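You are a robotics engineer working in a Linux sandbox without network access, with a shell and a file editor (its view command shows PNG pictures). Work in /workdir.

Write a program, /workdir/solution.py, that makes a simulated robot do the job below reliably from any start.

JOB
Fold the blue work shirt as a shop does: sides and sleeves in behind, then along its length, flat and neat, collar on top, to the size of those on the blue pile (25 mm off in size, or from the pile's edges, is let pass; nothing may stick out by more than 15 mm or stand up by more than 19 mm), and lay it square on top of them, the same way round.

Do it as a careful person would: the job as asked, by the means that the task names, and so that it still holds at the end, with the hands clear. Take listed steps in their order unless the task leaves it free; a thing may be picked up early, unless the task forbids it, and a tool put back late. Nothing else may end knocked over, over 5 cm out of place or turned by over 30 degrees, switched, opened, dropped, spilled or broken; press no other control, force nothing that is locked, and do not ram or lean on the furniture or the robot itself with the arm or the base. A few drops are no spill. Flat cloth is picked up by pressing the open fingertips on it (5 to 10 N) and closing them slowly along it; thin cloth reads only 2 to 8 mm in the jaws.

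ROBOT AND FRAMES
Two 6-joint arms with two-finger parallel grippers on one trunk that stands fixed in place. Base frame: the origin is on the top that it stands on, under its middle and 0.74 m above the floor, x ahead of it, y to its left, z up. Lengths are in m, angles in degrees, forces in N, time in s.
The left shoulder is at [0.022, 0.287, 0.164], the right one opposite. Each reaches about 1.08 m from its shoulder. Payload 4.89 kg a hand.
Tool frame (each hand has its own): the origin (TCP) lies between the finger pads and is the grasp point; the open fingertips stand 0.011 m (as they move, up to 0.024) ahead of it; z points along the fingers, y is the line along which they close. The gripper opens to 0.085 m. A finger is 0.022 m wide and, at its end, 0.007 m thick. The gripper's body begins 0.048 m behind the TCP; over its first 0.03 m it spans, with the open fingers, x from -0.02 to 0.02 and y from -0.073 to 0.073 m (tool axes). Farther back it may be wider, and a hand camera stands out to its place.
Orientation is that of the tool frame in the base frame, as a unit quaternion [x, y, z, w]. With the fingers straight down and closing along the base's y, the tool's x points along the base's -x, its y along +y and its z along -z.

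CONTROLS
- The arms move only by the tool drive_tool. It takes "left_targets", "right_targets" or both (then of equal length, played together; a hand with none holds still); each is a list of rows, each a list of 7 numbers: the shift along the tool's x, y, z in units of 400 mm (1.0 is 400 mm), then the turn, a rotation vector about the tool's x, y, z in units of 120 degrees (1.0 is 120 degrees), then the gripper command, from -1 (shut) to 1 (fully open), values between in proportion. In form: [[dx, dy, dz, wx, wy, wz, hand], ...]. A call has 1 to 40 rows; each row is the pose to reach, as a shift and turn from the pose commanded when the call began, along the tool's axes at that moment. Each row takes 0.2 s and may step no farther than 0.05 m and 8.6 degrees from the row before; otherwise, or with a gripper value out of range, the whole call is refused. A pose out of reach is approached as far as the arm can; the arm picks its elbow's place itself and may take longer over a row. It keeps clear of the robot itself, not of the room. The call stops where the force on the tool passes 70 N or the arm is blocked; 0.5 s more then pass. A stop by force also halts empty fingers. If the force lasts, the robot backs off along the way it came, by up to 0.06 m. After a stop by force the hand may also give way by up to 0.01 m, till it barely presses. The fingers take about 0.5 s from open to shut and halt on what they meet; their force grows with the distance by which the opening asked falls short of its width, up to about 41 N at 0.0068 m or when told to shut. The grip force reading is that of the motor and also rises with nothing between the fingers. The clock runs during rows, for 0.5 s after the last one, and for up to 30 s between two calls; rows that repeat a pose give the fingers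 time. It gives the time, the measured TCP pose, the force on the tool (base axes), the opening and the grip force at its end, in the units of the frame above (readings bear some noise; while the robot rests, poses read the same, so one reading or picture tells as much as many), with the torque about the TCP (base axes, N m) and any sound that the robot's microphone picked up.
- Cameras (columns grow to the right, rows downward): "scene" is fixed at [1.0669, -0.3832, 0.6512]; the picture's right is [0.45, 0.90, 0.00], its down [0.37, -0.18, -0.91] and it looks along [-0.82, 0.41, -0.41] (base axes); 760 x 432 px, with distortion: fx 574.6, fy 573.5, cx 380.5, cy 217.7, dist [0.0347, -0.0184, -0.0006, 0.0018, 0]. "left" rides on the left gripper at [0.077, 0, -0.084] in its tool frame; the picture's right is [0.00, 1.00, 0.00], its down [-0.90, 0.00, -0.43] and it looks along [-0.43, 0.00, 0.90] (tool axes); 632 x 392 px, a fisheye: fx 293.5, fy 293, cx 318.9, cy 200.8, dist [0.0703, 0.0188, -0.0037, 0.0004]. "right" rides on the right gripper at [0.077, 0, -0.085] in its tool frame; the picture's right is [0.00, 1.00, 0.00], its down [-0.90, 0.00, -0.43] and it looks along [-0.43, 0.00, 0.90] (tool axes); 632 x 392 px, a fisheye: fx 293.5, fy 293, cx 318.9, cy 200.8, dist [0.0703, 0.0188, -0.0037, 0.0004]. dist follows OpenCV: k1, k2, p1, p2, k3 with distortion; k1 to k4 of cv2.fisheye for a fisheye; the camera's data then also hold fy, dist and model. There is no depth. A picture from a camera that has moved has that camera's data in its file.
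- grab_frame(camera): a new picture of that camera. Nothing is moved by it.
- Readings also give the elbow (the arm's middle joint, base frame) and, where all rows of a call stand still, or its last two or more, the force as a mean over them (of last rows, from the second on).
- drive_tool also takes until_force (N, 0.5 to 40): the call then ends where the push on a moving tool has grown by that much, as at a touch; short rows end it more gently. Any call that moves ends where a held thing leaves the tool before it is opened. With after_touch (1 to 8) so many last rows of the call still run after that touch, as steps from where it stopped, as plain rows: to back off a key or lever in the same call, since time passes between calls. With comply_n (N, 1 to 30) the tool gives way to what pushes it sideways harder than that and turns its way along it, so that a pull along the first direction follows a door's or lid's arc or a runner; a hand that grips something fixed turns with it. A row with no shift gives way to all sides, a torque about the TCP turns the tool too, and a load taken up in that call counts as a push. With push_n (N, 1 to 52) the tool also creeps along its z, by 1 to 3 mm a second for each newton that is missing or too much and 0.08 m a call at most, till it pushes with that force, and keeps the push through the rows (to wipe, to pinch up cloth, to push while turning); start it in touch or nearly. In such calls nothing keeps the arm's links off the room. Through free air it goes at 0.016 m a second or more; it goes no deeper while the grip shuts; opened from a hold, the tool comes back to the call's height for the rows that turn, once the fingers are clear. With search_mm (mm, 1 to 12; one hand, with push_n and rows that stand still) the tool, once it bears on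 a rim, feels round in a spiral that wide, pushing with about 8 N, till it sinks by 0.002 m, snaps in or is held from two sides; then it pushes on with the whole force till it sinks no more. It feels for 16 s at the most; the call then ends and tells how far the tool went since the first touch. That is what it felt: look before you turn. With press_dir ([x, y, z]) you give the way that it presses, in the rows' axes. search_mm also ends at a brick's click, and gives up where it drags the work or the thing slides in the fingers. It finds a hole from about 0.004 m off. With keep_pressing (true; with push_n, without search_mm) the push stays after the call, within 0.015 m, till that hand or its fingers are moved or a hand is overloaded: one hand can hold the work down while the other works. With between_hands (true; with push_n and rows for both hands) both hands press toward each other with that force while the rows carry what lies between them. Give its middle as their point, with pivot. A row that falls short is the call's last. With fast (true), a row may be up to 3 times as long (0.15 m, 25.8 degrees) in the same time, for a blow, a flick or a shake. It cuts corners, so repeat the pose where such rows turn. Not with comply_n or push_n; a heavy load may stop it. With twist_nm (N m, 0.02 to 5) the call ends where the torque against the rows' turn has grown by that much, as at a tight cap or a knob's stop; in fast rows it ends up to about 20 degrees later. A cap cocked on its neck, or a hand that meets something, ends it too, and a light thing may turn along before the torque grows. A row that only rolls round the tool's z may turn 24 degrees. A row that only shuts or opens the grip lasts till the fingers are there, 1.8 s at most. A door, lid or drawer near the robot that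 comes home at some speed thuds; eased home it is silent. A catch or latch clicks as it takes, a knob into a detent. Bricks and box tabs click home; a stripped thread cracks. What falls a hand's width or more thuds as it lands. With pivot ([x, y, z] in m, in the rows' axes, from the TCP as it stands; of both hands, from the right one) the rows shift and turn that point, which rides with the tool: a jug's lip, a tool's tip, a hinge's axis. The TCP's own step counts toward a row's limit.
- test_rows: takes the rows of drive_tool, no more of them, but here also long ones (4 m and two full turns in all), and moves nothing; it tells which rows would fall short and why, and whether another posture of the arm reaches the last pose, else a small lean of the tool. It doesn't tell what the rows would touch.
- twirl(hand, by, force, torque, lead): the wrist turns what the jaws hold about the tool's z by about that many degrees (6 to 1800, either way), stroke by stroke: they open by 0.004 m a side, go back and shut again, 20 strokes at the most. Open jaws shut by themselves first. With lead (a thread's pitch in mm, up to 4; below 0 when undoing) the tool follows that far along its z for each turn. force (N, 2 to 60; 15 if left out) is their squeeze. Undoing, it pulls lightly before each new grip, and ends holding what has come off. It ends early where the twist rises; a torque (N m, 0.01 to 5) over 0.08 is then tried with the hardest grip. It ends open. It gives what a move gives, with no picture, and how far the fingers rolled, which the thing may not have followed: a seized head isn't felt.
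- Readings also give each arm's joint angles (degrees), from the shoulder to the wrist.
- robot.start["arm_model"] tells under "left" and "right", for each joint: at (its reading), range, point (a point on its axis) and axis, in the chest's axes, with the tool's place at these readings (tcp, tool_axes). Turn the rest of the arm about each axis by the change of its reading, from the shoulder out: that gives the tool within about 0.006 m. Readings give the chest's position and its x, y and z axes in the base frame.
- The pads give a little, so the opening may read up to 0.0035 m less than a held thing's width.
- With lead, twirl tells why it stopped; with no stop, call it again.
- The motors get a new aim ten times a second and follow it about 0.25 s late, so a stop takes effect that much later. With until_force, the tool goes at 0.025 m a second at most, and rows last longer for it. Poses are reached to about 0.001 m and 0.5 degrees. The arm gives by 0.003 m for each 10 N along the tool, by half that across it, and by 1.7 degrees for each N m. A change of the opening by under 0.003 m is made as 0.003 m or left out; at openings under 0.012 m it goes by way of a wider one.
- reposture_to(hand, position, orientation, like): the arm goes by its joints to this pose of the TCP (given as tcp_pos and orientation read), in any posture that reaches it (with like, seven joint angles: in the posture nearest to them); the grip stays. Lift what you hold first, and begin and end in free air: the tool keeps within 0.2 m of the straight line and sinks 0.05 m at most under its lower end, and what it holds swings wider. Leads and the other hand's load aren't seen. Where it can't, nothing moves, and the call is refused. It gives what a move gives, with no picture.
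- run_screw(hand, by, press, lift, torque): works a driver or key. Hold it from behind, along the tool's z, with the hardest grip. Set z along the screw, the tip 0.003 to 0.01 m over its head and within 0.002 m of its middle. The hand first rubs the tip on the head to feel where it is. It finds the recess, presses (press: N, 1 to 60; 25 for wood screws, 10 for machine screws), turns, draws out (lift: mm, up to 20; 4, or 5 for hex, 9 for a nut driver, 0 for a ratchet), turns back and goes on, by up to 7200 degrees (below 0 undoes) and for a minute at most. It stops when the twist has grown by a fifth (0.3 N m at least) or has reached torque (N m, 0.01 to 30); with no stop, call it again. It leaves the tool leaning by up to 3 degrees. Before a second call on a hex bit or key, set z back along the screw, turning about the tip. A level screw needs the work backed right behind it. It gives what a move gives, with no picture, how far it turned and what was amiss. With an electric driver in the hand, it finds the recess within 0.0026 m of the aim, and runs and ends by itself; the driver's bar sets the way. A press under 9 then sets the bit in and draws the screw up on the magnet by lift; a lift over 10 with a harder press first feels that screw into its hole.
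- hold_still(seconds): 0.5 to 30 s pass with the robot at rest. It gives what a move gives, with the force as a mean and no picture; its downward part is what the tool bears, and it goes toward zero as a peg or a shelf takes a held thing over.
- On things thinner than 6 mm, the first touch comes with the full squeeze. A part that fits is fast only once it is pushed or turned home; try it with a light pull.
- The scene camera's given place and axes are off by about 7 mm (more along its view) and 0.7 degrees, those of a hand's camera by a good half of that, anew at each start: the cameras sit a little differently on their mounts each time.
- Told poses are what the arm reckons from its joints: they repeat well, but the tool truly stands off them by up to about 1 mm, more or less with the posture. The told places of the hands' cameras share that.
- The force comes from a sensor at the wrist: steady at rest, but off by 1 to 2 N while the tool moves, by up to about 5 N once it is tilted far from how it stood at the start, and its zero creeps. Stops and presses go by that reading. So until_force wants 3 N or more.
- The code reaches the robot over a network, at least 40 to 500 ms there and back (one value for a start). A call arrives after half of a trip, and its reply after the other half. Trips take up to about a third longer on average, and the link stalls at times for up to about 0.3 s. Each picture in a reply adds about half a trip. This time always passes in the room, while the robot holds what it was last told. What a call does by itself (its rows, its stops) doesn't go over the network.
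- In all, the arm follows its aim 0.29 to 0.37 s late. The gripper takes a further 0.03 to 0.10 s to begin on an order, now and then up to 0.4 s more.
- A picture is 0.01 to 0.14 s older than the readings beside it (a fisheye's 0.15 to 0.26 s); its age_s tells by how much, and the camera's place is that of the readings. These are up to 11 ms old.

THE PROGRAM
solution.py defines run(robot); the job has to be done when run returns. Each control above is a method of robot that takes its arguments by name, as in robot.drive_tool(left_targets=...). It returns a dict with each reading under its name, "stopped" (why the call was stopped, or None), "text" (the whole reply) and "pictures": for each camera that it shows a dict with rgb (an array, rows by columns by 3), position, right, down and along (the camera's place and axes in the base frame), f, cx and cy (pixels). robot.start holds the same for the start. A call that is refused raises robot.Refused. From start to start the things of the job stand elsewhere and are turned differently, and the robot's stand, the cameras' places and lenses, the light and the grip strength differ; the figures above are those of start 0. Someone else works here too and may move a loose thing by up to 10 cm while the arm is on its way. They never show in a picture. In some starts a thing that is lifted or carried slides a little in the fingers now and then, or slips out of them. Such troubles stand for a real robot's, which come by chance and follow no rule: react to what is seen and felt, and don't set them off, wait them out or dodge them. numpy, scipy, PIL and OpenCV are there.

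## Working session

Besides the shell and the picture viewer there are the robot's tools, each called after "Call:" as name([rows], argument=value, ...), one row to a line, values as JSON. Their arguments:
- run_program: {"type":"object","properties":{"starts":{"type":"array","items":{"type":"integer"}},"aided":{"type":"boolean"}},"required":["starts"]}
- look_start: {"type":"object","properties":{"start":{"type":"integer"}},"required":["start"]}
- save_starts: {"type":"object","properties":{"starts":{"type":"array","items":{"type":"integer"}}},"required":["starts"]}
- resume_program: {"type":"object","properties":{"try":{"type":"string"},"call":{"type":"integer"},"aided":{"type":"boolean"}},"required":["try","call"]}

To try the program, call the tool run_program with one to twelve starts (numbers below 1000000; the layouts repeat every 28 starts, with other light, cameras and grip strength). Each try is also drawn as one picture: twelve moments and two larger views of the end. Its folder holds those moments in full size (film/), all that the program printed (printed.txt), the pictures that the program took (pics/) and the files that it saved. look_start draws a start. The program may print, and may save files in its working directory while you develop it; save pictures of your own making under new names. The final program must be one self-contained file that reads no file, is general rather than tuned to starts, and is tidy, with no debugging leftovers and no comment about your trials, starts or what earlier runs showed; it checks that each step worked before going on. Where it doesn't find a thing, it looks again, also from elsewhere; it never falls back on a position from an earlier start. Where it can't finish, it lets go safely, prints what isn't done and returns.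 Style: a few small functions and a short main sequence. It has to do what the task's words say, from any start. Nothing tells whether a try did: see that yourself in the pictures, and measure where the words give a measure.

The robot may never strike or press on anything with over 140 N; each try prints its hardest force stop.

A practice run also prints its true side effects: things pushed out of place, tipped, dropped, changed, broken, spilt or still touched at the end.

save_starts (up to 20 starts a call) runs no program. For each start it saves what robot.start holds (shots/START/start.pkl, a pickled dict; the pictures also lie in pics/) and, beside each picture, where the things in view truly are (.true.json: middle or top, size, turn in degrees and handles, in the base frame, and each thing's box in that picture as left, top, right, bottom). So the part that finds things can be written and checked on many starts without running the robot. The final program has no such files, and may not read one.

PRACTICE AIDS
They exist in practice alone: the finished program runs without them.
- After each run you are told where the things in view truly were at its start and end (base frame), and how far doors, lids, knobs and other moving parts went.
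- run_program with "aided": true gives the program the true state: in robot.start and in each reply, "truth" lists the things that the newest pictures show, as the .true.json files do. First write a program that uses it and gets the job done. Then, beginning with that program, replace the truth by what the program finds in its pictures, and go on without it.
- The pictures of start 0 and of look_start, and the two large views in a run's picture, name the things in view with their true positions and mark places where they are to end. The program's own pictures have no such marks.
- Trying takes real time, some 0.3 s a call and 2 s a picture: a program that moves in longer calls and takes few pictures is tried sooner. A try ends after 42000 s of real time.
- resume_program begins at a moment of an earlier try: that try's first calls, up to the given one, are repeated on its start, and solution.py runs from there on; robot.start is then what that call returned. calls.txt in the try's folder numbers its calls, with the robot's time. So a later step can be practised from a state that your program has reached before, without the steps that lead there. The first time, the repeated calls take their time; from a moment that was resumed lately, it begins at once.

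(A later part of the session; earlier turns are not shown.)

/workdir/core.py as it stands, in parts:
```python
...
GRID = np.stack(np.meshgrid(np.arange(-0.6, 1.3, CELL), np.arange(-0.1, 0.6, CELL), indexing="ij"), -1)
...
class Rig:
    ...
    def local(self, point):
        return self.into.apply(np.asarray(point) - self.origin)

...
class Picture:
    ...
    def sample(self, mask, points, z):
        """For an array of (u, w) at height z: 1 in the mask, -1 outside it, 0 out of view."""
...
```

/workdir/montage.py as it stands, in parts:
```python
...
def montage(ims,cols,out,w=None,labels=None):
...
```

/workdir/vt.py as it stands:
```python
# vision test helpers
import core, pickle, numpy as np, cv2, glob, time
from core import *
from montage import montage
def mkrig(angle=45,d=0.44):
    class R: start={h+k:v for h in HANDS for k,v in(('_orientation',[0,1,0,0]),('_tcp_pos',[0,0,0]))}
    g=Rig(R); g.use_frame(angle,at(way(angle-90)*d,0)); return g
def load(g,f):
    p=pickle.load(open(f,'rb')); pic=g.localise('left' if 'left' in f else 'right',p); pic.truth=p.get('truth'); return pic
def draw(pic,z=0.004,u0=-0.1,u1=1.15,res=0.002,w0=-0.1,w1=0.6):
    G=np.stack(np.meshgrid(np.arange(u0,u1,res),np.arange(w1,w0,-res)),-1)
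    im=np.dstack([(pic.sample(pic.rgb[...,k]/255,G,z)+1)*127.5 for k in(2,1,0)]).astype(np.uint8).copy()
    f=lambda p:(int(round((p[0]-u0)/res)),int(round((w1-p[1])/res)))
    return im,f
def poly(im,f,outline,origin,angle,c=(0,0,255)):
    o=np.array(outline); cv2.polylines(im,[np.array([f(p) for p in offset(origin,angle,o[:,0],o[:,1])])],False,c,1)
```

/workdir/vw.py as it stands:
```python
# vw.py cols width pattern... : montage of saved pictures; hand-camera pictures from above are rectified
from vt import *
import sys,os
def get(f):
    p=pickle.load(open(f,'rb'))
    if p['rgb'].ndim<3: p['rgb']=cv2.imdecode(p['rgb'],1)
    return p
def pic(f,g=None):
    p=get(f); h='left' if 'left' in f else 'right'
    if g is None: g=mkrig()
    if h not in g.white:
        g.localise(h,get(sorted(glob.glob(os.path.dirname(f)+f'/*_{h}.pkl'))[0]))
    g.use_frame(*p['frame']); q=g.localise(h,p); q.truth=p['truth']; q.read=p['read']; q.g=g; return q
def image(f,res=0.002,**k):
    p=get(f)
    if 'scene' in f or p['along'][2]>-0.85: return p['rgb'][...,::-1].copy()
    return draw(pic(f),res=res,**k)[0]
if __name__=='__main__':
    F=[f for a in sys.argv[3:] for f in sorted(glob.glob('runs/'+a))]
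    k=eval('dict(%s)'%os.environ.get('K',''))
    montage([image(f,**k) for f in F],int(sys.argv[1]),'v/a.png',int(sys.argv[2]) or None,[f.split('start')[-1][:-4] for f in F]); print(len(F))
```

```bash
cd /workdir && grep -n -E "^(6[3-9]|7[0-9]|8[0-9]) |find_" runs/023_start272/log.txt | tail -36 | cut -c1-230; K="u0=0.2,u1=1.4,res=0.002" python vw.py 3 0 '023_start272/064_*' '023_start272/071_*' '023_start272/073_*' '023_start274/*_seek_left.pkl' '023_start274/*packet_right*' '023_start272/079*'; grep -B3 -A3 "forearm" runs/023_start267/log.txt | cut -c1-250;  grep -B3 -A3 "forearm" runs/023_start268/log.txt | cut -c1-250
```

```text
45:    find_tip [-0.098  0.991 -0.09 ]
49:    find_tip [0.737 0.671 0.078]
57:    find_shoulder (array([0.552, 0.116]), -47)
68:    find_flat ((array([0.144, 0.133]), array([0.73, 0.15])), True)
80:    find_folded Slab(centre=array([0.438, 0.167]), collar=np.float64(0.33467180482728354), width=np.float64(0.26358369937477344), length=np.float64(0.6665669065693867), ragged=np.float64(0.00957811454367119))
88:    find_folded Slab(centre=array([0.219, 0.163]), collar=np.float64(0.3036135974135846), width=np.float64(0.2796796579932205), length=np.float64(0.3656769194434835), ragged=np.float64(0.0049348103022277545))
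96:    find_folded Slab(centre=array([0.195, 0.227]), collar=np.float64(88.58872994626304), width=np.float64(0.27520766956873033), length=np.float64(0.36903584216442353), ragged=np.float64(0.0026447850575171405))
97:63 slide_pile>seek_pile>seek t 171.5 wall 2611 | l [0.75, 0.298, 0.552] w0.0852 F[-0.4, -0.3, 0.2] | r [0.051, 0.079, 0.36] w0.0852 F[0.7, 0.4, 0.3] 
98:64 look left slide_pile>seek_pile>seek False
100:    find_pile Slab(centre=array([0.951, 0.222]), collar=np.float64(90.0), width=0.282, length=0.369, ragged=0)
101:65 slide_pile t 175.9 wall 2615 | l [1.13, 0.222, 0.062] w0.0852 F[-0.4, 0.1, 0.1] | r [0.051, 0.079, 0.36] w0.0852 F[1.0, 0.4, 0.3] 
102:66 slide_pile t 178.4 wall 2618 | l [1.13, 0.222, 0.017] w0.0852 F[-0.4, -0.5, 0.2] | r [0.051, 0.079, 0.36] w0.0852 F[0.4, 0.3, 0.0] 
103:67 slide_pile t 179.8 wall 2619 | l [1.104, 0.225, 0.02] w0.0816 F[0.6, 0.6, 1.0] | r [0.051, 0.079, 0.36] w0.0852 F[0.4, 0.3, 0.2] stopped in row 4 (left hand): the force on the tool passed its limit at 84 N (the readings are
104:68 let_go t 184.4 wall 2623 | l [0.806, 0.244, 0.463] w0.0852 F[-0.0, -0.1, 0.4] | r [0.051, 0.079, 0.36] w0.0852 F[0.8, 0.5, 0.1] 
105:69 let_go t 186.2 wall 2624 | l [0.806, 0.244, 0.463] w0.0852 F[-0.5, -0.1, -0.1] | r [0.0, 0.02, 0.361] w0.0852 F[0.6, 0.8, 0.2] 
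106:70 slide_pile>seek_pile>seek t 188.6 wall 2627 | l [0.756, 0.293, 0.555] w0.0852 F[-0.2, -0.2, 0.0] | r [0.0, 0.02, 0.361] w0.0852 F[0.4, 0.7, 0.3] 
107:71 look left slide_pile>seek_pile>seek False
109:    find_pile Slab(centre=array([0.945, 0.225]), collar=np.float64(90.0), width=0.282, length=0.369, ragged=0)
110:72 spread>take_diagonal>pick_up>seek t 191.9 wall 2630 | l [0.36, 0.301, 0.552] w0.0852 F[0.0, 0.0, 0.5] | r [0.0, 0.02, 0.361] w0.0852 F[0.8, 0.8, 0.1] 
111:73 look left spread>take_diagonal>pick_up>seek False
113:    find_heap (array([0.12, 0.11]), False)
114:74 spread>take_diagonal>pick_up t 195.4 wall 2634 | l [0.601, 0.253, 0.455] w0.0852 F[-1.6, -2.4, -1.3] | r [0.121, 0.109, 0.222] w0.0452 F[0.2, 0.1, 0.7] 
115:75 spread>take_diagonal>pick_up>pinch t 198.3 wall 2675 | l [0.601, 0.253, 0.454] w0.0852 F[-1.9, -2.3, -1.2] | r [0.121, 0.108, 0.03] w0.0492 F[-1.4, 1.4, 10.9] 
116:76 spread>take_diagonal>pick_up>pinch t 200.7 wall 2773 | l [0.601, 0.253, 0.454] w0.0852 F[-1.8, -2.3, -1.5] | r [0.122, 0.107, 0.034] w0.008 F[0.6, -0.4, 7.5] 
117:77 spread>take_diagonal>pick_up t 202.4 wall 2829 | l [0.601, 0.253, 0.454] w0.0852 F[-2.1, -2.6, -1.2] | r [0.12, 0.11, 0.241] w0.008 F[0.6, 0.1, -1.0] 
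118:78 spread>take_diagonal>pick_up t 207.6 wall 2949 | l [0.601, 0.253, 0.454] w0.0852 F[-1.7, -2.5, -1.4] | r [0.313, 0.247, 0.994] w0.0072 F[1.3, -0.6, 0.8] 
119:79 look left spread>take_diagonal>take_tip False
121:    find_tip None
122:80 let_go t 212.1 wall 3088 | l [0.8, 0.249, 0.462] w0.0852 F[-0.2, -0.2, 0.1] | r [0.313, 0.247, 0.995] w0.0072 F[1.3, -0.6, 0.7] 
123:81 let_go t 219.8 wall 3280 | l [0.8, 0.249, 0.462] w0.0852 F[-0.5, -0.4, 0.3] | r [0.001, 0.017, 0.362] w0.0848 F[0.4, 0.4, 0.3] 
124:82 slide_pile>seek_pile>seek t 221.5 wall 3282 | l [0.75, 0.3, 0.552] w0.0852 F[-0.2, -0.2, 0.0] | r [0.001, 0.017, 0.362] w0.0848 F[0.4, 0.2, 0.3] 
125:83 look left slide_pile>seek_pile>seek False
127:    find_pile Slab(centre=array([0.945, 0.222]), collar=np.float64(90.0), width=0.282, length=0.369, ragged=0)
128:84 slide_pile t 226.0 wall 3287 | l [1.124, 0.224, 0.06] w0.0852 F[-0.4, -0.3, 0.5] | r [0.001, 0.017, 0.362] w0.0848 F[0.5, 0.4, 0.3] 
129:85 slide_pile t 228.5 wall 3289 | l [1.124, 0.224, 0.016] w0.0852 F[-0.6, 0.1, 0.0] | r [0.001, 0.017, 0.362] w0.0848 F[0.2, 0.5, 0.3] 
130:86 slide_pile t 229.8 wall 3290 | l [1.104, 0.227, 0.018] w0.082 F[-0.6, -0.2, 0.7] | r [0.001, 0.017, 0.362] w0.0848 F[0.4, 0.3, 0.0] stopped in row 4 (left hand): the force on the tool passed its limit at 84 N (the readings 
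6
    find_tip [0.799 0.577 0.171]
119 spread>take_diagonal>take_tip t 336.4 wall 4265 | l [0.34, 0.283, 0.995] w0.0024 F[-1.7, -1.7, 2.5] | r [0.341, 0.23, 0.328] w0.0032 F[-0.4, 2.4, 0.6] 
    take_tip 0.6838010546647476
120 spread>take_diagonal>hand_over t 341.4 wall 4310 | l [0.562, 0.477, 0.685] w0.0024 F[-0.8, -0.9, 1.7] | r [0.249, 0.153, 0.402] w0.0032 F[-0.2, 1.8, 0.7] stopped in row 13 (left hand): the arm was blocked (forearm on something outside); the comma
121 let_go t 344.8 wall 4341 | l [0.799, 0.25, 0.461] w0.0851 F[-0.1, 0.9, -0.2] | r [0.249, 0.153, 0.402] w0.0032 F[-0.4, 1.7, 0.2] 
122 let_go t 353.1 wall 4409 | l [0.8, 0.25, 0.46] w0.0851 F[0.1, 0.6, 0.2] | r [0.0, 0.02, 0.362] w0.0851 F[-0.1, 0.4, 0.5] 
123 slide_pile>seek_pile>seek t 354.9 wall 4409 | l [0.749, 0.3, 0.551] w0.0851 F[0.5, 0.5, -0.3] | r [0.0, 0.02, 0.361] w0.0851 F[-0.0, 0.7, 0.6] 
    find_tip [0.661 0.747 0.069]
105 spread>take_diagonal>take_tip t 271.6 wall 4019 | l [0.337, 0.289, 0.994] w0.0043 F[1.7, 1.0, -1.5] | r [0.401, 0.353, 0.347] w0.0023 F[0.4, -0.8, 2.8] 
    take_tip 0.6778207316392394
106 spread>take_diagonal>hand_over t 276.2 wall 4089 | l [0.543, 0.459, 0.724] w0.0043 F[1.1, 1.3, -0.2] | r [0.248, 0.154, 0.386] w0.0023 F[1.0, -0.3, 2.8] stopped in row 12 (left hand): the arm was blocked (forearm on something outside); the comman
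107 let_go t 279.8 wall 4124 | l [0.8, 0.25, 0.46] w0.085 F[0.1, 0.6, -0.4] | r [0.248, 0.154, 0.386] w0.0023 F[1.1, 0.1, 2.4] 
108 let_go t 287.9 wall 4191 | l [0.8, 0.25, 0.461] w0.085 F[0.3, 0.7, -0.1] | r [-0.0, 0.02, 0.361] w0.085 F[0.2, 0.1, 0.0] 
109 slide_pile>seek_pile>seek t 289.5 wall 4192 | l [0.749, 0.301, 0.551] w0.085 F[0.4, 0.0, -0.3] | r [-0.0, 0.021, 0.361] w0.085 F[0.1, 0.6, -0.3] 
```

View /workdir/v/a.png

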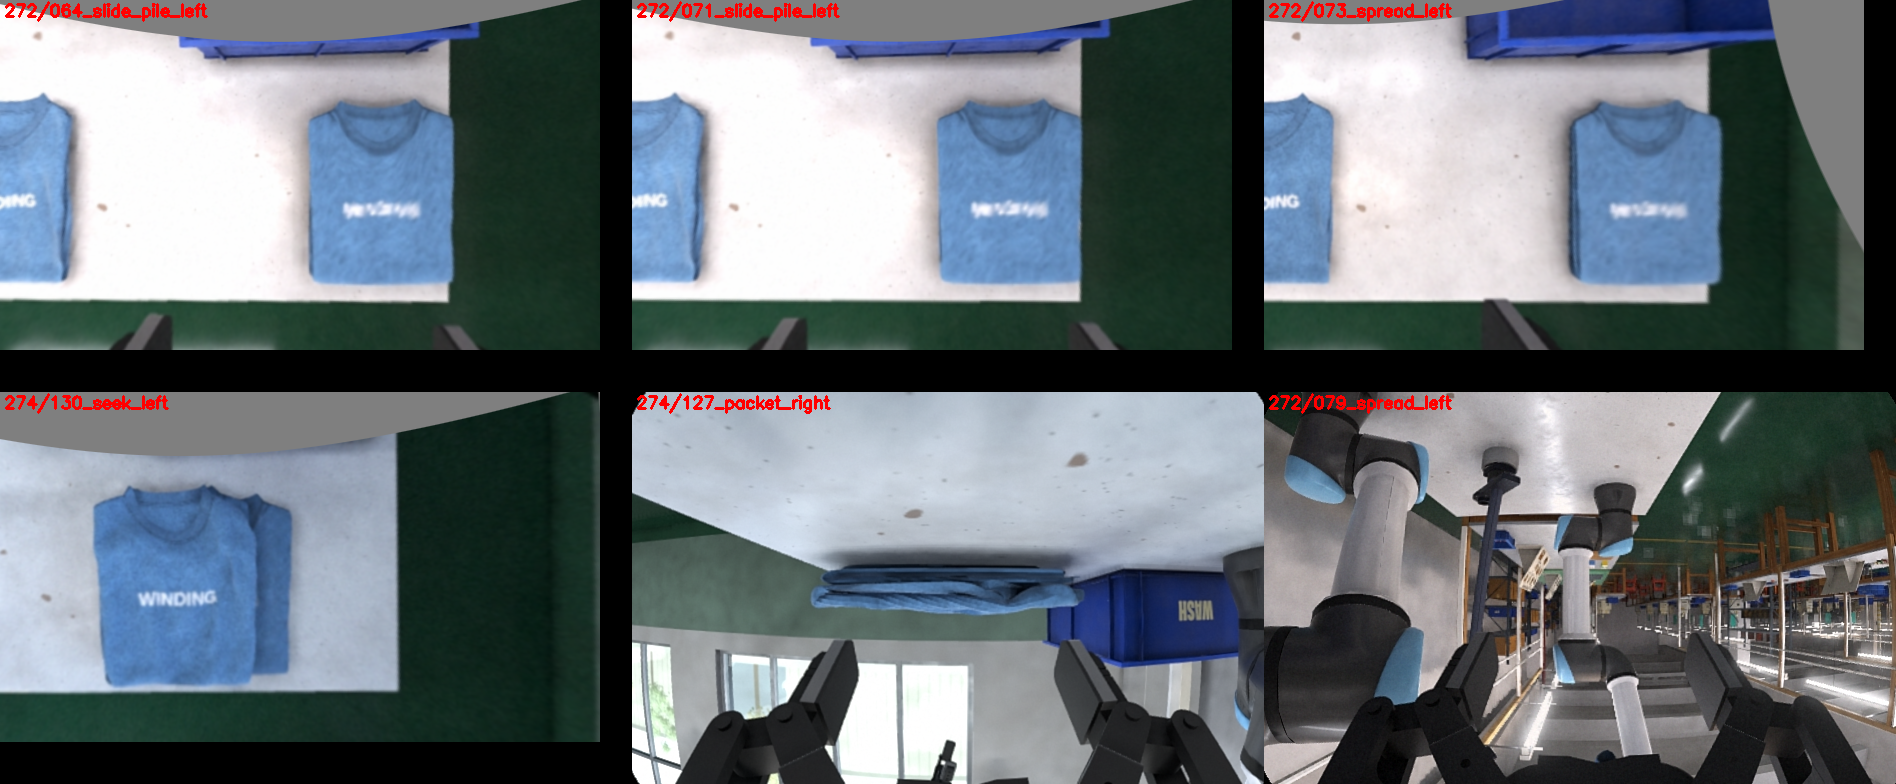

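View /workdir/runs/023_start272/film.png

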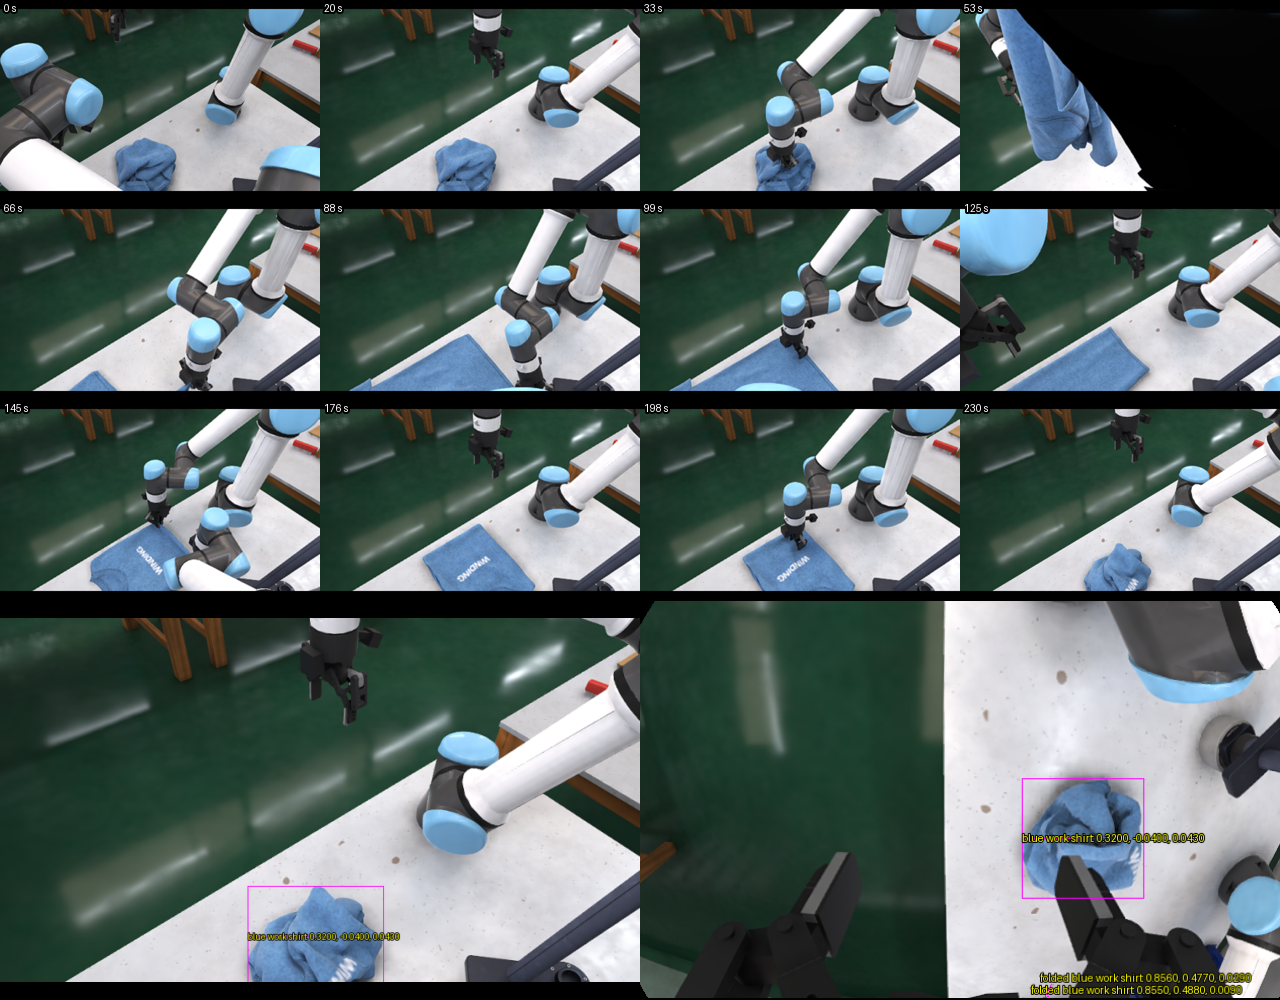

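```bash
cd /workdir && grep -E "slide_pile t|find_pile" runs/023_start274/log.txt | head -24| cut -c1-130; cat > pl.py <<'EOF'
from vw import *
for d in sorted(glob.glob('runs/'+sys.argv[1])):
  print(d)
  for f in sorted(glob.glob(d+'/*pile_left.pkl')):
    q=pic(f); T=[t for t in q.truth if t['name']=='folded blue work shirt']; T.sort(key=lambda t:t['centre'][2])
    tab=q.sample(q.floor,GRID,0); band=(GRID[0,:,1]>0.02)&(GRID[0,:,1]<0.45); col=(tab[:,band]>0).mean(1); U=GRID[:,0,0]
    e=U[(col>0.5)&(U>0.6)]
    print('  ',f.split('/')[-1][:3],[(np.round(q.g.local(t['centre']),3).tolist(),t.get('top_z')) for t in T],'end',e.min().round(3) if len(e) else None)
EOF
python pl.py '023_start274'; python pl.py '022_start234';  python pl.py '023_start27[018]'; K="u0=0.2,u1=1.4,res=0.002" python vw.py 3 0 '023_start274/*pile_left*'
```

```text
    find_pile Slab(centre=array([0.463, 0.23 ]), collar=np.float64(87.5), width=0.282, length=0.369, ragged=0)
    find_pile Slab(centre=array([0.458, 0.23 ]), collar=np.float64(89.0), width=0.282, length=0.369, ragged=0)
9 slide_pile t 14.3 wall 17 | l [0.273, 0.235, 0.062] w0.0853 F[-0.0, -0.1, 0.1] | r [0.05, 0.081, 0.362] w0.0853 F[0.1, -0.2, 0.1
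10 slide_pile t 17.0 wall 20 | l [0.274, 0.234, 0.016] w0.0853 F[1.0, -0.1, 0.1] | r [0.05, 0.08, 0.362] w0.0853 F[-0.1, -0.2, 0.3
11 slide_pile t 23.7 wall 32 | l [0.773, 0.23, 0.026] w0.0853 F[0.8, -0.4, -0.2] | r [0.05, 0.081, 0.362] w0.0853 F[-0.1, -0.3, 0.
12 slide_pile t 25.3 wall 34 | l [0.773, 0.229, 0.211] w0.0853 F[1.1, -0.1, -0.6] | r [0.05, 0.081, 0.362] w0.0853 F[-0.0, -0.3, 0
    find_pile Slab(centre=array([0.957, 0.231]), collar=np.float64(90.5), width=0.282, length=0.369, ragged=0)
    find_pile Slab(centre=array([0.958, 0.231]), collar=np.float64(91.0), width=0.282, length=0.369, ragged=0)
81 slide_pile t 240.2 wall 3650 | l [1.137, 0.235, 0.062] w0.0848 F[1.0, -0.6, -0.3] | r [0.047, 0.081, 0.359] w0.0853 F[0.5, -0.2
82 slide_pile t 242.8 wall 3652 | l [1.138, 0.235, 0.017] w0.0848 F[0.8, -0.4, 0.6] | r [0.047, 0.081, 0.359] w0.0853 F[0.6, -0.4,
83 slide_pile t 248.7 wall 3663 | l [0.717, 0.228, 0.028] w0.0872 F[-2.1, -0.6, 3.6] | r [0.047, 0.081, 0.359] w0.0853 F[0.6, -0.1
84 slide_pile t 250.4 wall 3665 | l [0.718, 0.229, 0.212] w0.0848 F[0.1, -0.6, -0.5] | r [0.047, 0.081, 0.359] w0.0853 F[0.4, -0.1
    find_pile Slab(centre=array([0.552, 0.225]), collar=np.float64(90.0), width=0.282, length=0.369, ragged=0)
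    find_pile Slab(centre=array([0.556, 0.225]), collar=np.float64(91.5), width=0.282, length=0.369, ragged=0)
139 slide_pile t 376.9 wall 4469 | l [0.373, 0.222, 0.061] w0.0848 F[0.4, -0.6, 0.5] | r [0.002, 0.018, 0.359] w0.0853 F[0.5, 0.1,
140 slide_pile t 379.6 wall 4480 | l [0.373, 0.221, 0.016] w0.0848 F[0.5, -0.5, 0.0] | r [0.002, 0.018, 0.359] w0.0853 F[0.4, -0.0
141 slide_pile t 385.2 wall 4502 | l [0.772, 0.224, 0.025] w0.0848 F[0.7, -0.6, -0.3] | r [0.002, 0.018, 0.359] w0.0853 F[0.2, -0.
142 slide_pile t 386.9 wall 4503 | l [0.773, 0.224, 0.211] w0.0848 F[0.2, -0.2, -0.4] | r [0.002, 0.018, 0.359] w0.0853 F[0.3, 0.1
    find_pile Slab(centre=array([0.957, 0.228]), collar=np.float64(90.0), width=0.282, length=0.369, ragged=0)
    find_pile Slab(centre=array([0.954, 0.228]), collar=np.float64(90.5), width=0.282, length=0.369, ragged=0)
221 slide_pile t 600.6 wall 6382 | l [1.136, 0.229, 0.062] w0.0853 F[0.5, -0.6, 0.4] | r [0.002, 0.019, 0.36] w0.0853 F[0.3, -0.4,
222 slide_pile t 603.3 wall 6384 | l [1.136, 0.229, 0.017] w0.0853 F[0.3, -0.6, 0.5] | r [0.002, 0.019, 0.36] w0.0853 F[0.3, -0.4,
223 slide_pile t 610.1 wall 6393 | l [0.641, 0.222, 0.027] w0.0876 F[-2.8, -0.3, 4.3] | r [0.002, 0.019, 0.36] w0.0853 F[0.4, -0.2
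224 slide_pile t 611.8 wall 6394 | l [0.642, 0.223, 0.21] w0.0853 F[0.8, -0.7, 0.1] | r [0.002, 0.019, 0.36] w0.0853 F[0.4, -0.4, 
runs/023_start274
   006 [] end 1.005
   008 [] end 0.999
   014 [] end 1.119
   080 [] end 1.122
   086 [] end 1.002
   138 [] end 1.002
   144 [] end 1.119
   220 [] end 1.119
   226 [] end 0.999
runs/022_start234
   006 [] end 1.104
   008 [] end 1.104
   014 [] end 1.113
   108 [] end 1.113
   114 [] end 1.101
runs/023_start270
   006 [] end 1.101
   008 [] end 1.101
   014 [] end 1.107
   064 [] end 1.11
   070 [] end 1.098
   116 [] end 1.098
   122 [] end 1.098
runs/023_start271
   006 [] end 1.149
   008 [] end 1.149
   014 [] end 1.149
   064 [] end 1.149
   070 [] end 1.149
   116 [([0.538, 0.224, 0.009], None), ([0.533, 0.217, 0.029], None)] end 1.146
   122 [] end 1.146
   128 [] end 1.146
runs/023_start278
   006 [] end 1.146
   008 [] end 1.146
   014 [] end 1.149
   064 [] end 1.149
   070 [] end 1.143
   116 [] end 1.146
   122 [] end 1.146
9
```

View /workdir/v/a.png

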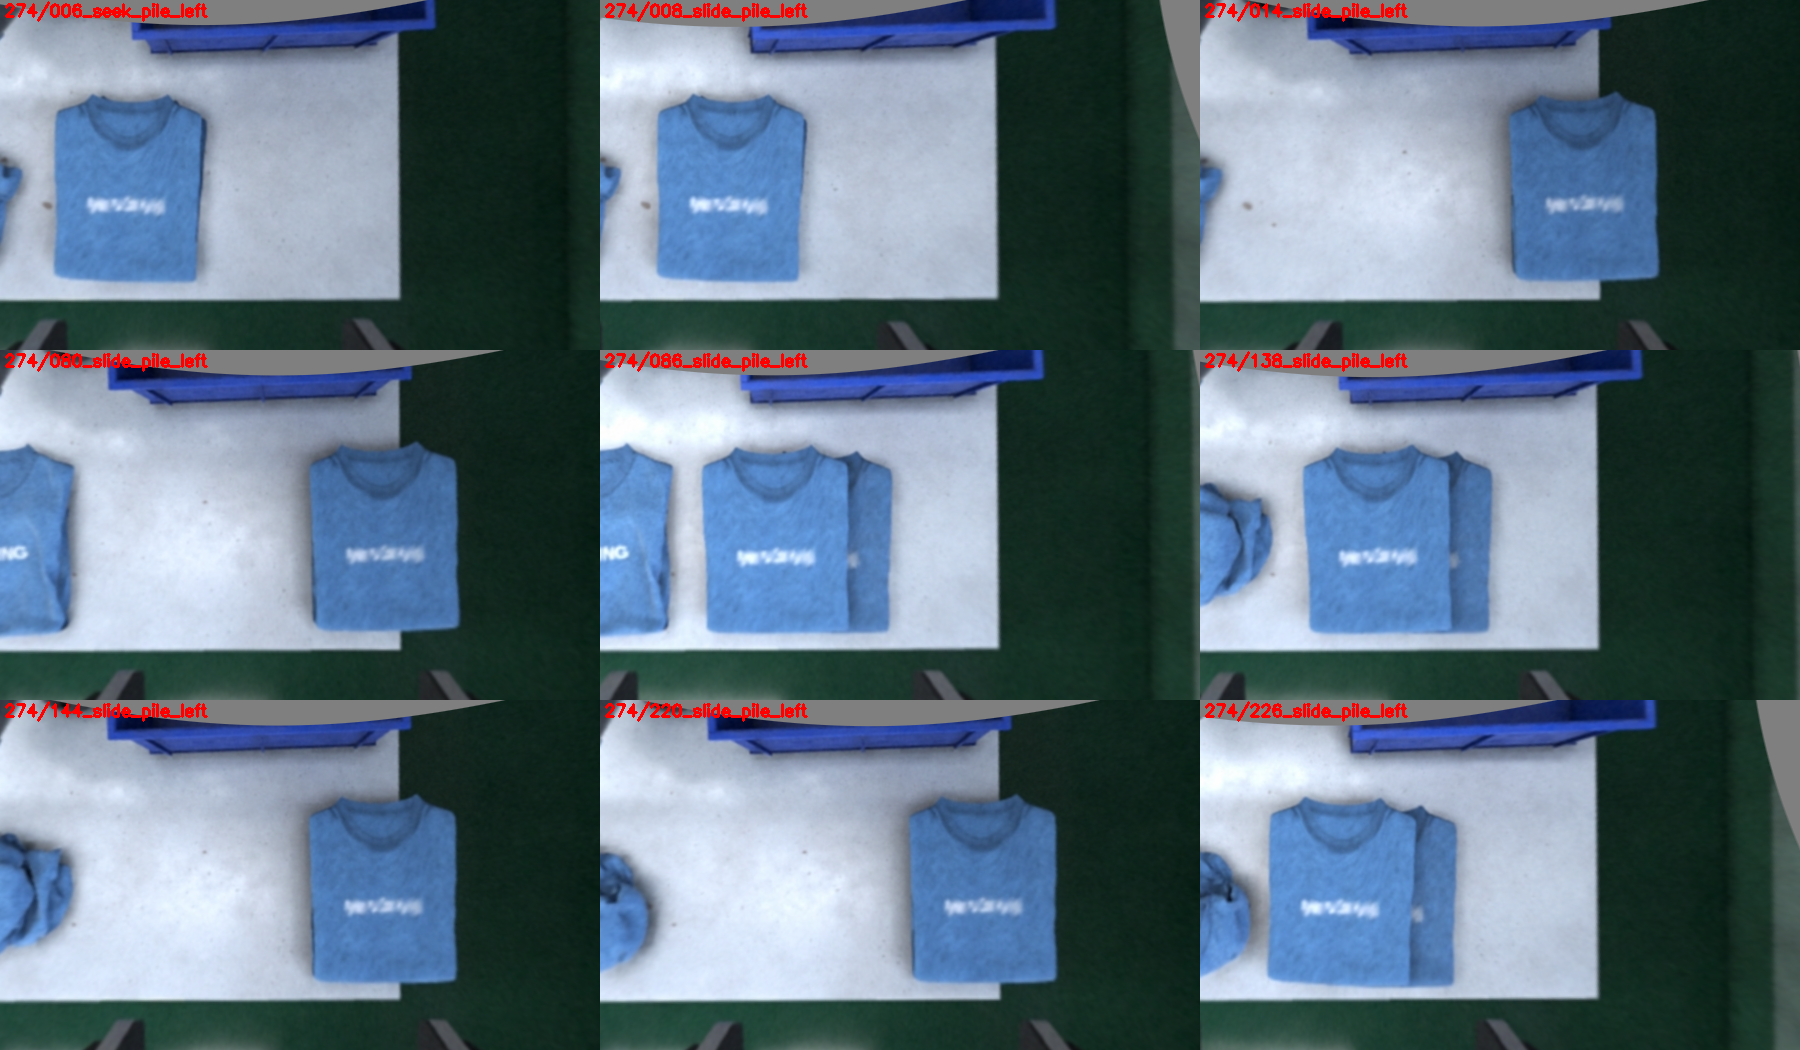

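```bash
cd /workdir && cat kin.py | head -80; for s in 266 274 267 268; do echo == $s; awk '/let_go/{f=1} f' runs/023_start$s/log.txt | grep -E "truth|^    take_tip|find_shoulder|find_heap" | awk '/truth/{t=$0;next} {print $1,$2,$3,$4,t}' | cut -c1-200 | uniq -w 22; done
```

```text
import numpy as np
from scipy.spatial.transform import Rotation as Rot
LIM=np.array([[-170,170],[-95,112],[2,164],[-66,273],[-170,170],[-175,175]])
def ik(hand,p,R,flip=False):
    """joint angles (6) and link points; None when out of reach"""
    m=np.array([1,-1,1.]) if hand=='left' else np.ones(3)
    M=R.as_matrix(); z=M[:,2]*m; x=M[:,0]*m
    B=np.array([0.06,-0.42,0.164]); W=np.asarray(p)*m-0.242*z-B
    d=np.hypot(W[0],W[1])
    if d<0.135: return None
    q1=np.arctan2(W[1],W[0])-np.arcsin(0.134/d)
    f=np.array([np.cos(q1),np.sin(q1),0]); l=np.array([-f[1],f[0],0]); up=np.array([0,0,1.])
    k=np.cross(z,l); n=np.linalg.norm(k); k=k/n*(-1 if flip else 1)
    q5=np.arctan2(n*(-1 if flip else 1),z@l)
    W1=W-0.1*k; r,h=W1@f,W1[2]
    c=(r*r+h*h-0.425**2-0.392**2)/(2*0.425*0.392)
    if abs(c)>1: return None
    q3=np.arccos(c); q2=np.arctan2(r,h)-np.arctan2(0.392*np.sin(q3),0.425+0.392*c)
    q4=q2+q3+np.pi/2-np.arctan2(k@f,k[2]); q4=(q4+np.radians(76))%(2*np.pi)-np.radians(76)
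    q6=np.arctan2(np.cross(-k,x)@z,-k@x)
    E=0.425*(np.sin(q2)*f+np.cos(q2)*up)
    pts=np.array([0.138*l,E+0.138*l,E+0.007*l,W1-0.127*l,W1,W,W+0.1*z,W+0.2*z,W+0.242*z,W+0.158*z+0.077*x])+B
    return np.degrees([q1,q2,q3,q4,q5,q6]),pts*m
def check(hand,path):
    out=[];prev=None
    for i,(p,R,*_) in enumerate(path):
        s=ik(hand,p,R)
        if s is None: out.append((i,'reach'));continue
        q=s[0]
        if ((q<LIM[:,0]+3)|(q>LIM[:,1]-3)).any() or q[4]<12: out.append((i,'limit',np.round(q)))
        if prev is not None and np.abs(q-prev).max()>30: out.append((i,'jump',np.round(q-prev)))
        prev=q
    return out
def balls(hand,p,R):
    s=ik(hand,p,R)
    if s is None: return None
    P=s[1]; out=[]
    for i,j,r,n in[(0,1,0.055,10),(2,3,0.045,10),(3,4,0.05,4),(4,5,0.05,4),(5,6,0.045,4),(6,7,0.04,3)]:
        out+=[[*(P[i]+t*(P[j]-P[i])),r] for t in np.linspace(0,1,n)]
    out[-1][3]=0.025
    y=R.apply([0,1,0]); z=R.apply([0,0,1])
    out+=[[*P[9],0.025],[*(p-0.06*z+0.045*y),0.02],[*(p-0.06*z-0.045*y),0.02]]
    return np.array(out)
NAMES=['shoulder','ujoint','upper','elbow','fore','w1','w2','w3','eef','grip','cam','fingers']
def caps(hand,p,R):
    s=ik(hand,p,R)
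    if s is None: return None
    P=s[1]; n=lambda v:v/np.linalg.norm(v)
    B=np.array([0.06,0.42*(1 if hand=='left' else -1),0.164]); l=n(P[0]-B); a=n(P[1]-P[0]); f=n(P[3]-P[2]); k=n(P[5]-P[4]); z=R.apply([0,0,1]); y=R.apply([0,1,0])
    S=[(B-[0,0,0.1],B+[0,0,0.02],.06),(P[0]-.1*l,P[0]+.02*l,.06),(P[0],P[0]+.4*a,.05),(P[2]+.02*l,P[2]+.14*l,.055),(P[2]+.01*f,P[2]+.39*f,.038),
       (P[3]-.02*l,P[3]+.12*l,.04),(P[4]-.01*k,P[4]+.11*k,.04),(P[5]-.02*z,P[5]+.06*z,.04),(P[5]+.06*z,P[5]+.1*z,.04),(P[6],P[6]+.06*z,.04),(P[9],P[9],.025),(p-0.05*z+0.04*y,p-0.05*z-0.04*y,0.02)]
    return np.array([[[*(u+t*(v-u)),r] for t in np.linspace(0,1,14)] for u,v,r in S])
def gaps(a,b):
    return (np.linalg.norm(a[:,None,:,None,:3]-b[None,:,None,:,:3],axis=4)-a[:,None,:,None,3]-b[None,:,None,:,3]).min((2,3))
if __name__=='__main__':
    from lib import down
    Q=Rot.from_quat
    print(ik('right',[0.4502,-0.019,0.7498],Q([0,0.866,0,0.5]))[0],'48.1, 2.8, 55.4, 107.3, 130.2, 29.1')
    print(ik('left',[0.4498,0.5,0.35],Q([0.578,0.58,-0.406,0.406]))[0],'-54.0, 6.7, 92.4, 33.3, 56.3, -166.0')
    print(ik('left',[0.5429,0.1414,0.3293],Q([0,1,0,0]))[0],'16.1, 6.7, 85.5, 92.2, 90.0, 16.1')
    for h,s in(('right',-1),('left',1)):
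      for xy in [(0.4,0),(0.35,0.15*s),(0.45,0.1*s),(0.6,-0.15)]:
        yaw=np.degrees(np.arctan2(xy[1]-0.42*s,xy[0]-.06))
        print(h,xy,[(t,round(max([z for z in np.arange(0,1.4,0.01) if ik(h,(*xy,z),down(yaw,t)) is not None]+[0]),2)) for t in(0,45,70,90,110,130)])
== 266
find_heap (array([0.222, 0.237]), True)       truth [[0.155, 0.161, 0.013], [0.293, 0.217, 0.002], [0.21, 0.265, 0.001], [0.105, 0.217, 0.001], [0.17, 0.272, 0.028]] top 0.121
take_tip 0.4551958372651844         truth [[0.365, 0.136, 0.541], [0.439, 0.181, 0.557], [0.366, 0.201, 0.711], [0.276, 0.111, 0.674], [0.321, 0.185, 0.834]] top 1.022
take_tip 0.6028639108134258         truth [[0.333, 0.172, 0.993], [0.336, 0.192, 1.009], [0.287, 0.142, 0.536], [0.293, 0.193, 0.504], [0.327, 0.12, 0.401]] top 1.037
take_tip 0.630810027212145         truth [[0.351, 0.192, 0.37], [0.383, 0.205, 0.4], [0.304, 0.249, 0.759], [0.301, 0.212, 0.726], [0.317, 0.164, 0.996]] top 1.028
take_tip 0.65711642797619         truth [[0.334, 0.184, 0.984], [0.318, 0.233, 0.691], [0.338, 0.121, 0.34], [0.329, 0.197, 0.504], [0.326, 0.085, 0.382]] top 1.034
take_tip 0.5689478350799688         truth [[0.368, 0.223, 0.429], [0.341, 0.088, 0.55], [0.319, 0.159, 0.981], [0.244, 0.251, 0.771], [0.283, 0.156, 1.011]] top 1.048
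take_tip 0.6818922258432961         truth [[0.332, 0.187, 0.983], [0.388, 0.263, 0.697], [0.396, 0.147, 0.319], [0.335, 0.234, 0.497], [0.329, 0.148, 0.368]] top 1.037
find_shoulder None         truth [[0.891, 0.306, 0.045], [0.669, 0.297, 0.002], [0.145, 0.349, 0.081], [0.533, 0.245, 0.002], [0.232, 0.363, 0.02]] top 0.111
find_heap (array([0.53, 0.35]), True)       truth [[0.891, 0.306, 0.045], [0.669, 0.297, 0.002], [0.134, 0.331, 0.016], [0.533, 0.245, 0.002], [0.235, 0.36, 0.002]] top 0.06
take_tip 0.4371739480985547         truth [[0.39, 0.035, 0.696], [0.255, 0.065, 0.707], [0.294, 0.17, 0.563], [0.294, 0.099, 0.707], [0.344, 0.202, 0.685]] top 1.028
take_tip 0.7004985003955813         truth [[0.374, 0.152, 0.296], [0.425, 0.155, 0.534], [0.315, 0.163, 0.986], [0.285, 0.154, 0.364], [0.392, 0.088, 0.711]] top 1.027
take_tip 0.8005261752228825         truth [[0.33, 0.159, 0.99], [0.258, 0.13, 0.545], [0.363, 0.083, 0.202], [0.292, 0.183, 0.443], [0.38, 0.194, 0.294]] top 1.011
== 274
find_heap (array([0.222, 0.227]), True)       truth [[0.266, 0.197, 0.01], [0.251, 0.245, 0.002], [0.206, 0.275, 0.001], [0.208, 0.228, 0.047], [0.196, 0.271, 0.026]] top 0.124
take_tip 0.4904935678382105         truth [[0.27, 0.119, 0.587], [0.428, 0.197, 0.569], [0.374, 0.164, 0.617], [0.258, 0.131, 0.67], [0.343, 0.164, 0.681]] top 1.015
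take_tip 0.653233586085785         truth [[0.35, 0.235, 0.724], [0.349, 0.166, 1.006], [0.338, 0.191, 0.493], [0.337, 0.15, 0.383], [0.295, 0.141, 0.422]] top 1.027
take_tip 0.6543573013075756         truth [[0.34, 0.099, 0.446], [0.429, 0.103, 0.42], [0.266, 0.257, 0.696], [0.293, 0.113, 0.81], [0.332, 0.18, 0.956]] top 1.03
take_tip 0.6842675194649832         truth [[0.328, 0.219, 0.733], [0.338, 0.171, 0.953], [0.333, 0.254, 0.473], [0.331, 0.216, 0.375], [0.263, 0.129, 0.398]] top 1.023
find_shoulder None         truth [[0.698, 0.218, 0.002], [0.788, 0.329, 0.003], [0.388, 0.287, 0.001], [0.24, 0.292, 0.001], [0.212, 0.381, 0.044]] top 0.128
find_heap (array([0.375, 0.341]), False)       truth [[0.698, 0.218, 0.002], [0.788, 0.329, 0.003], [0.389, 0.286, 0.001], [0.242, 0.292, 0.001], [0.214, 0.383, 0.029]] top 0.074
take_tip 0.46088956983580454         truth [[0.328, 0.141, 0.54], [0.359, 0.093, 0.605], [0.316, 0.168, 0.761], [0.27, 0.118, 0.781], [0.276, 0.205, 0.871]] top 1.031
take_tip 0.6362949169889668         truth [[0.323, 0.17, 0.996], [0.33, 0.138, 0.936], [0.308, 0.131, 0.394], [0.28, 0.162, 0.491], [0.385, 0.161, 0.386]] top 1.026
take_tip 0.5746270669505843         truth [[0.287, 0.088, 0.425], [0.429, 0.138, 0.47], [0.345, 0.212, 0.807], [0.355, 0.186, 0.793], [0.336, 0.198, 1.007]] top 1.043
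take_tip 0.632153849504243         truth [[0.283, 0.164, 0.989], [0.291, 0.173, 0.755], [0.309, 0.174, 0.366], [0.289, 0.235, 0.523], [0.421, 0.227, 0.406]] top 1.035
take_tip 0.6607818967327924         truth [[0.263, 0.088, 0.355], [0.355, 0.104, 0.411], [0.369, 0.164, 0.789], [0.283, 0.228, 0.621], [0.314, 0.202, 0.991]] top 1.03
take_tip 0.6864065488540172         truth [[0.315, 0.167, 1.01], [0.297, 0.177, 0.638], [0.295, 0.199, 0.309], [0.314, 0.152, 0.512], [0.308, 0.252, 0.379]] top 1.026
== 267
find_heap (array([0.117, 0.254]), False)       truth [[0.153, 0.303, 0.002], [0.253, 0.242, 0.003], [0.146, 0.27, 0.014], [0.243, 0.261, 0.008], [0.18, 0.384, 0.002]] top 0.042
take_tip 0.5585881416730942         truth [[0.401, 0.264, 0.484], [0.346, 0.255, 0.447], [0.345, 0.27, 1.01], [0.397, 0.313, 0.894], [0.33, 0.323, 0.91]] top 1.016
take_tip 0.706253926675723         truth [[0.313, 0.33, 0.605], [0.332, 0.267, 1.01], [0.303, 0.223, 0.487], [0.36, 0.305, 0.287], [0.343, 0.157, 0.354]] top 1.025
find_shoulder None         truth [[0.601, 0.202, 0.005], [0.842, 0.332, 0.053], [0.519, 0.071, 0.004], [0.158, 0.347, 0.043], [0.214, 0.262, 0.002]] top 0.146
find_heap (array([0.282, 0.284]), False)       truth [[0.601, 0.202, 0.005], [0.842, 0.332, 0.053], [0.519, 0.071, 0.004], [0.148, 0.378, 0.001], [0.215, 0.261, 0.002]] top 0.067
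take_tip 0.6838010546647476         truth [[0.335, 0.218, 0.323], [0.413, 0.241, 0.379], [0.343, 0.197, 0.751], [0.268, 0.266, 0.623], [0.303, 0.268, 0.99]] top 1.035
== 268
find_heap (array([0.159, 0.116]), False)       truth [[0.115, 0.162, 0.002], [0.1, 0.085, 0.007], [0.642, 0.22, 0.007], [0.626, 0.076, 0.001], [0.765, 0.175, 0.002]] top 0.025
take_tip 0.6010718159530531         truth [[0.3, 0.223, 0.729], [0.35, 0.202, 0.888], [0.378, 0.303, 0.473], [0.282, 0.322, 0.403], [0.331, 0.265, 0.41]] top 1.013
take_tip 0.6696080479895075         truth [[0.363, 0.306, 0.482], [0.307, 0.172, 0.338], [0.384, 0.268, 0.517], [0.33, 0.293, 0.919], [0.323, 0.284, 0.862]] top 1.026
take_tip 0.698978244536552         truth [[0.284, 0.253, 0.631], [0.314, 0.265, 0.995], [0.317, 0.206, 0.494], [0.337, 0.364, 0.296], [0.326, 0.295, 0.355]] top 1.02
take_tip 0.7292557440386079         truth [[0.235, 0.271, 0.498], [0.256, 0.168, 0.274], [0.33, 0.311, 0.364], [0.332, 0.262, 0.999], [0.413, 0.231, 0.686]] top 1.023
find_shoulder None         truth [[0.456, 0.239, 0.012], [0.136, 0.35, 0.075], [0.443, -0.018, -0.035], [0.787, 0.308, 0.071], [0.775, 0.125, 0.002]] top 0.109
find_heap (array([0.234, 0.38 ]),       truth [[0.456, 0.239, 0.012], [0.143, 0.405, 0.002], [0.443, -0.018, -0.035], [0.786, 0.309, 0.071], [0.775, 0.125, 0.002]] top 0.082
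take_tip 0.6778207316392394         truth [[0.303, 0.309, 0.684], [0.3, 0.271, 0.939], [0.273, 0.211, 0.569], [0.4, 0.351, 0.334], [0.324, 0.212, 0.421]] top 1.034
```

```bash
cd /workdir && cat > hg.py <<'EOF'
# hg.py run first : hanging pictures (upright) and lay-down views after call `first`
from vw import *
F=[f for a in sys.argv[1::2] for b in [int(sys.argv[sys.argv.index(a)+1])] for f in sorted(glob.glob(f'runs/{a}/*spread*.pkl')) if int(f.split('/')[-1][:3])>b]
ims=[];N=[];k=0
for f in F:
    p=get(f)
    if 'take_tip' in p['where']:
        k+=1
        if k%2==0: continue
        ims.append(p['rgb'][::-1,::-1,::-1][:,150:480].copy())
    else:
        if N and 'seek' in last and 'pick' not in last and 'pick' not in p['where']: continue
        ims.append(cv2.resize(cv2.rotate(image(f,0.002,u0=0.0,u1=1.0),cv2.ROTATE_90_CLOCKWISE),(330,392)))
    last=p['where']; N.append(f.split('start')[-1][:7])
montage(ims,7,'v/a.png',None,N)
EOF
python hg.py 023_start266 80 023_start274 135
```

```text
(no output)
```

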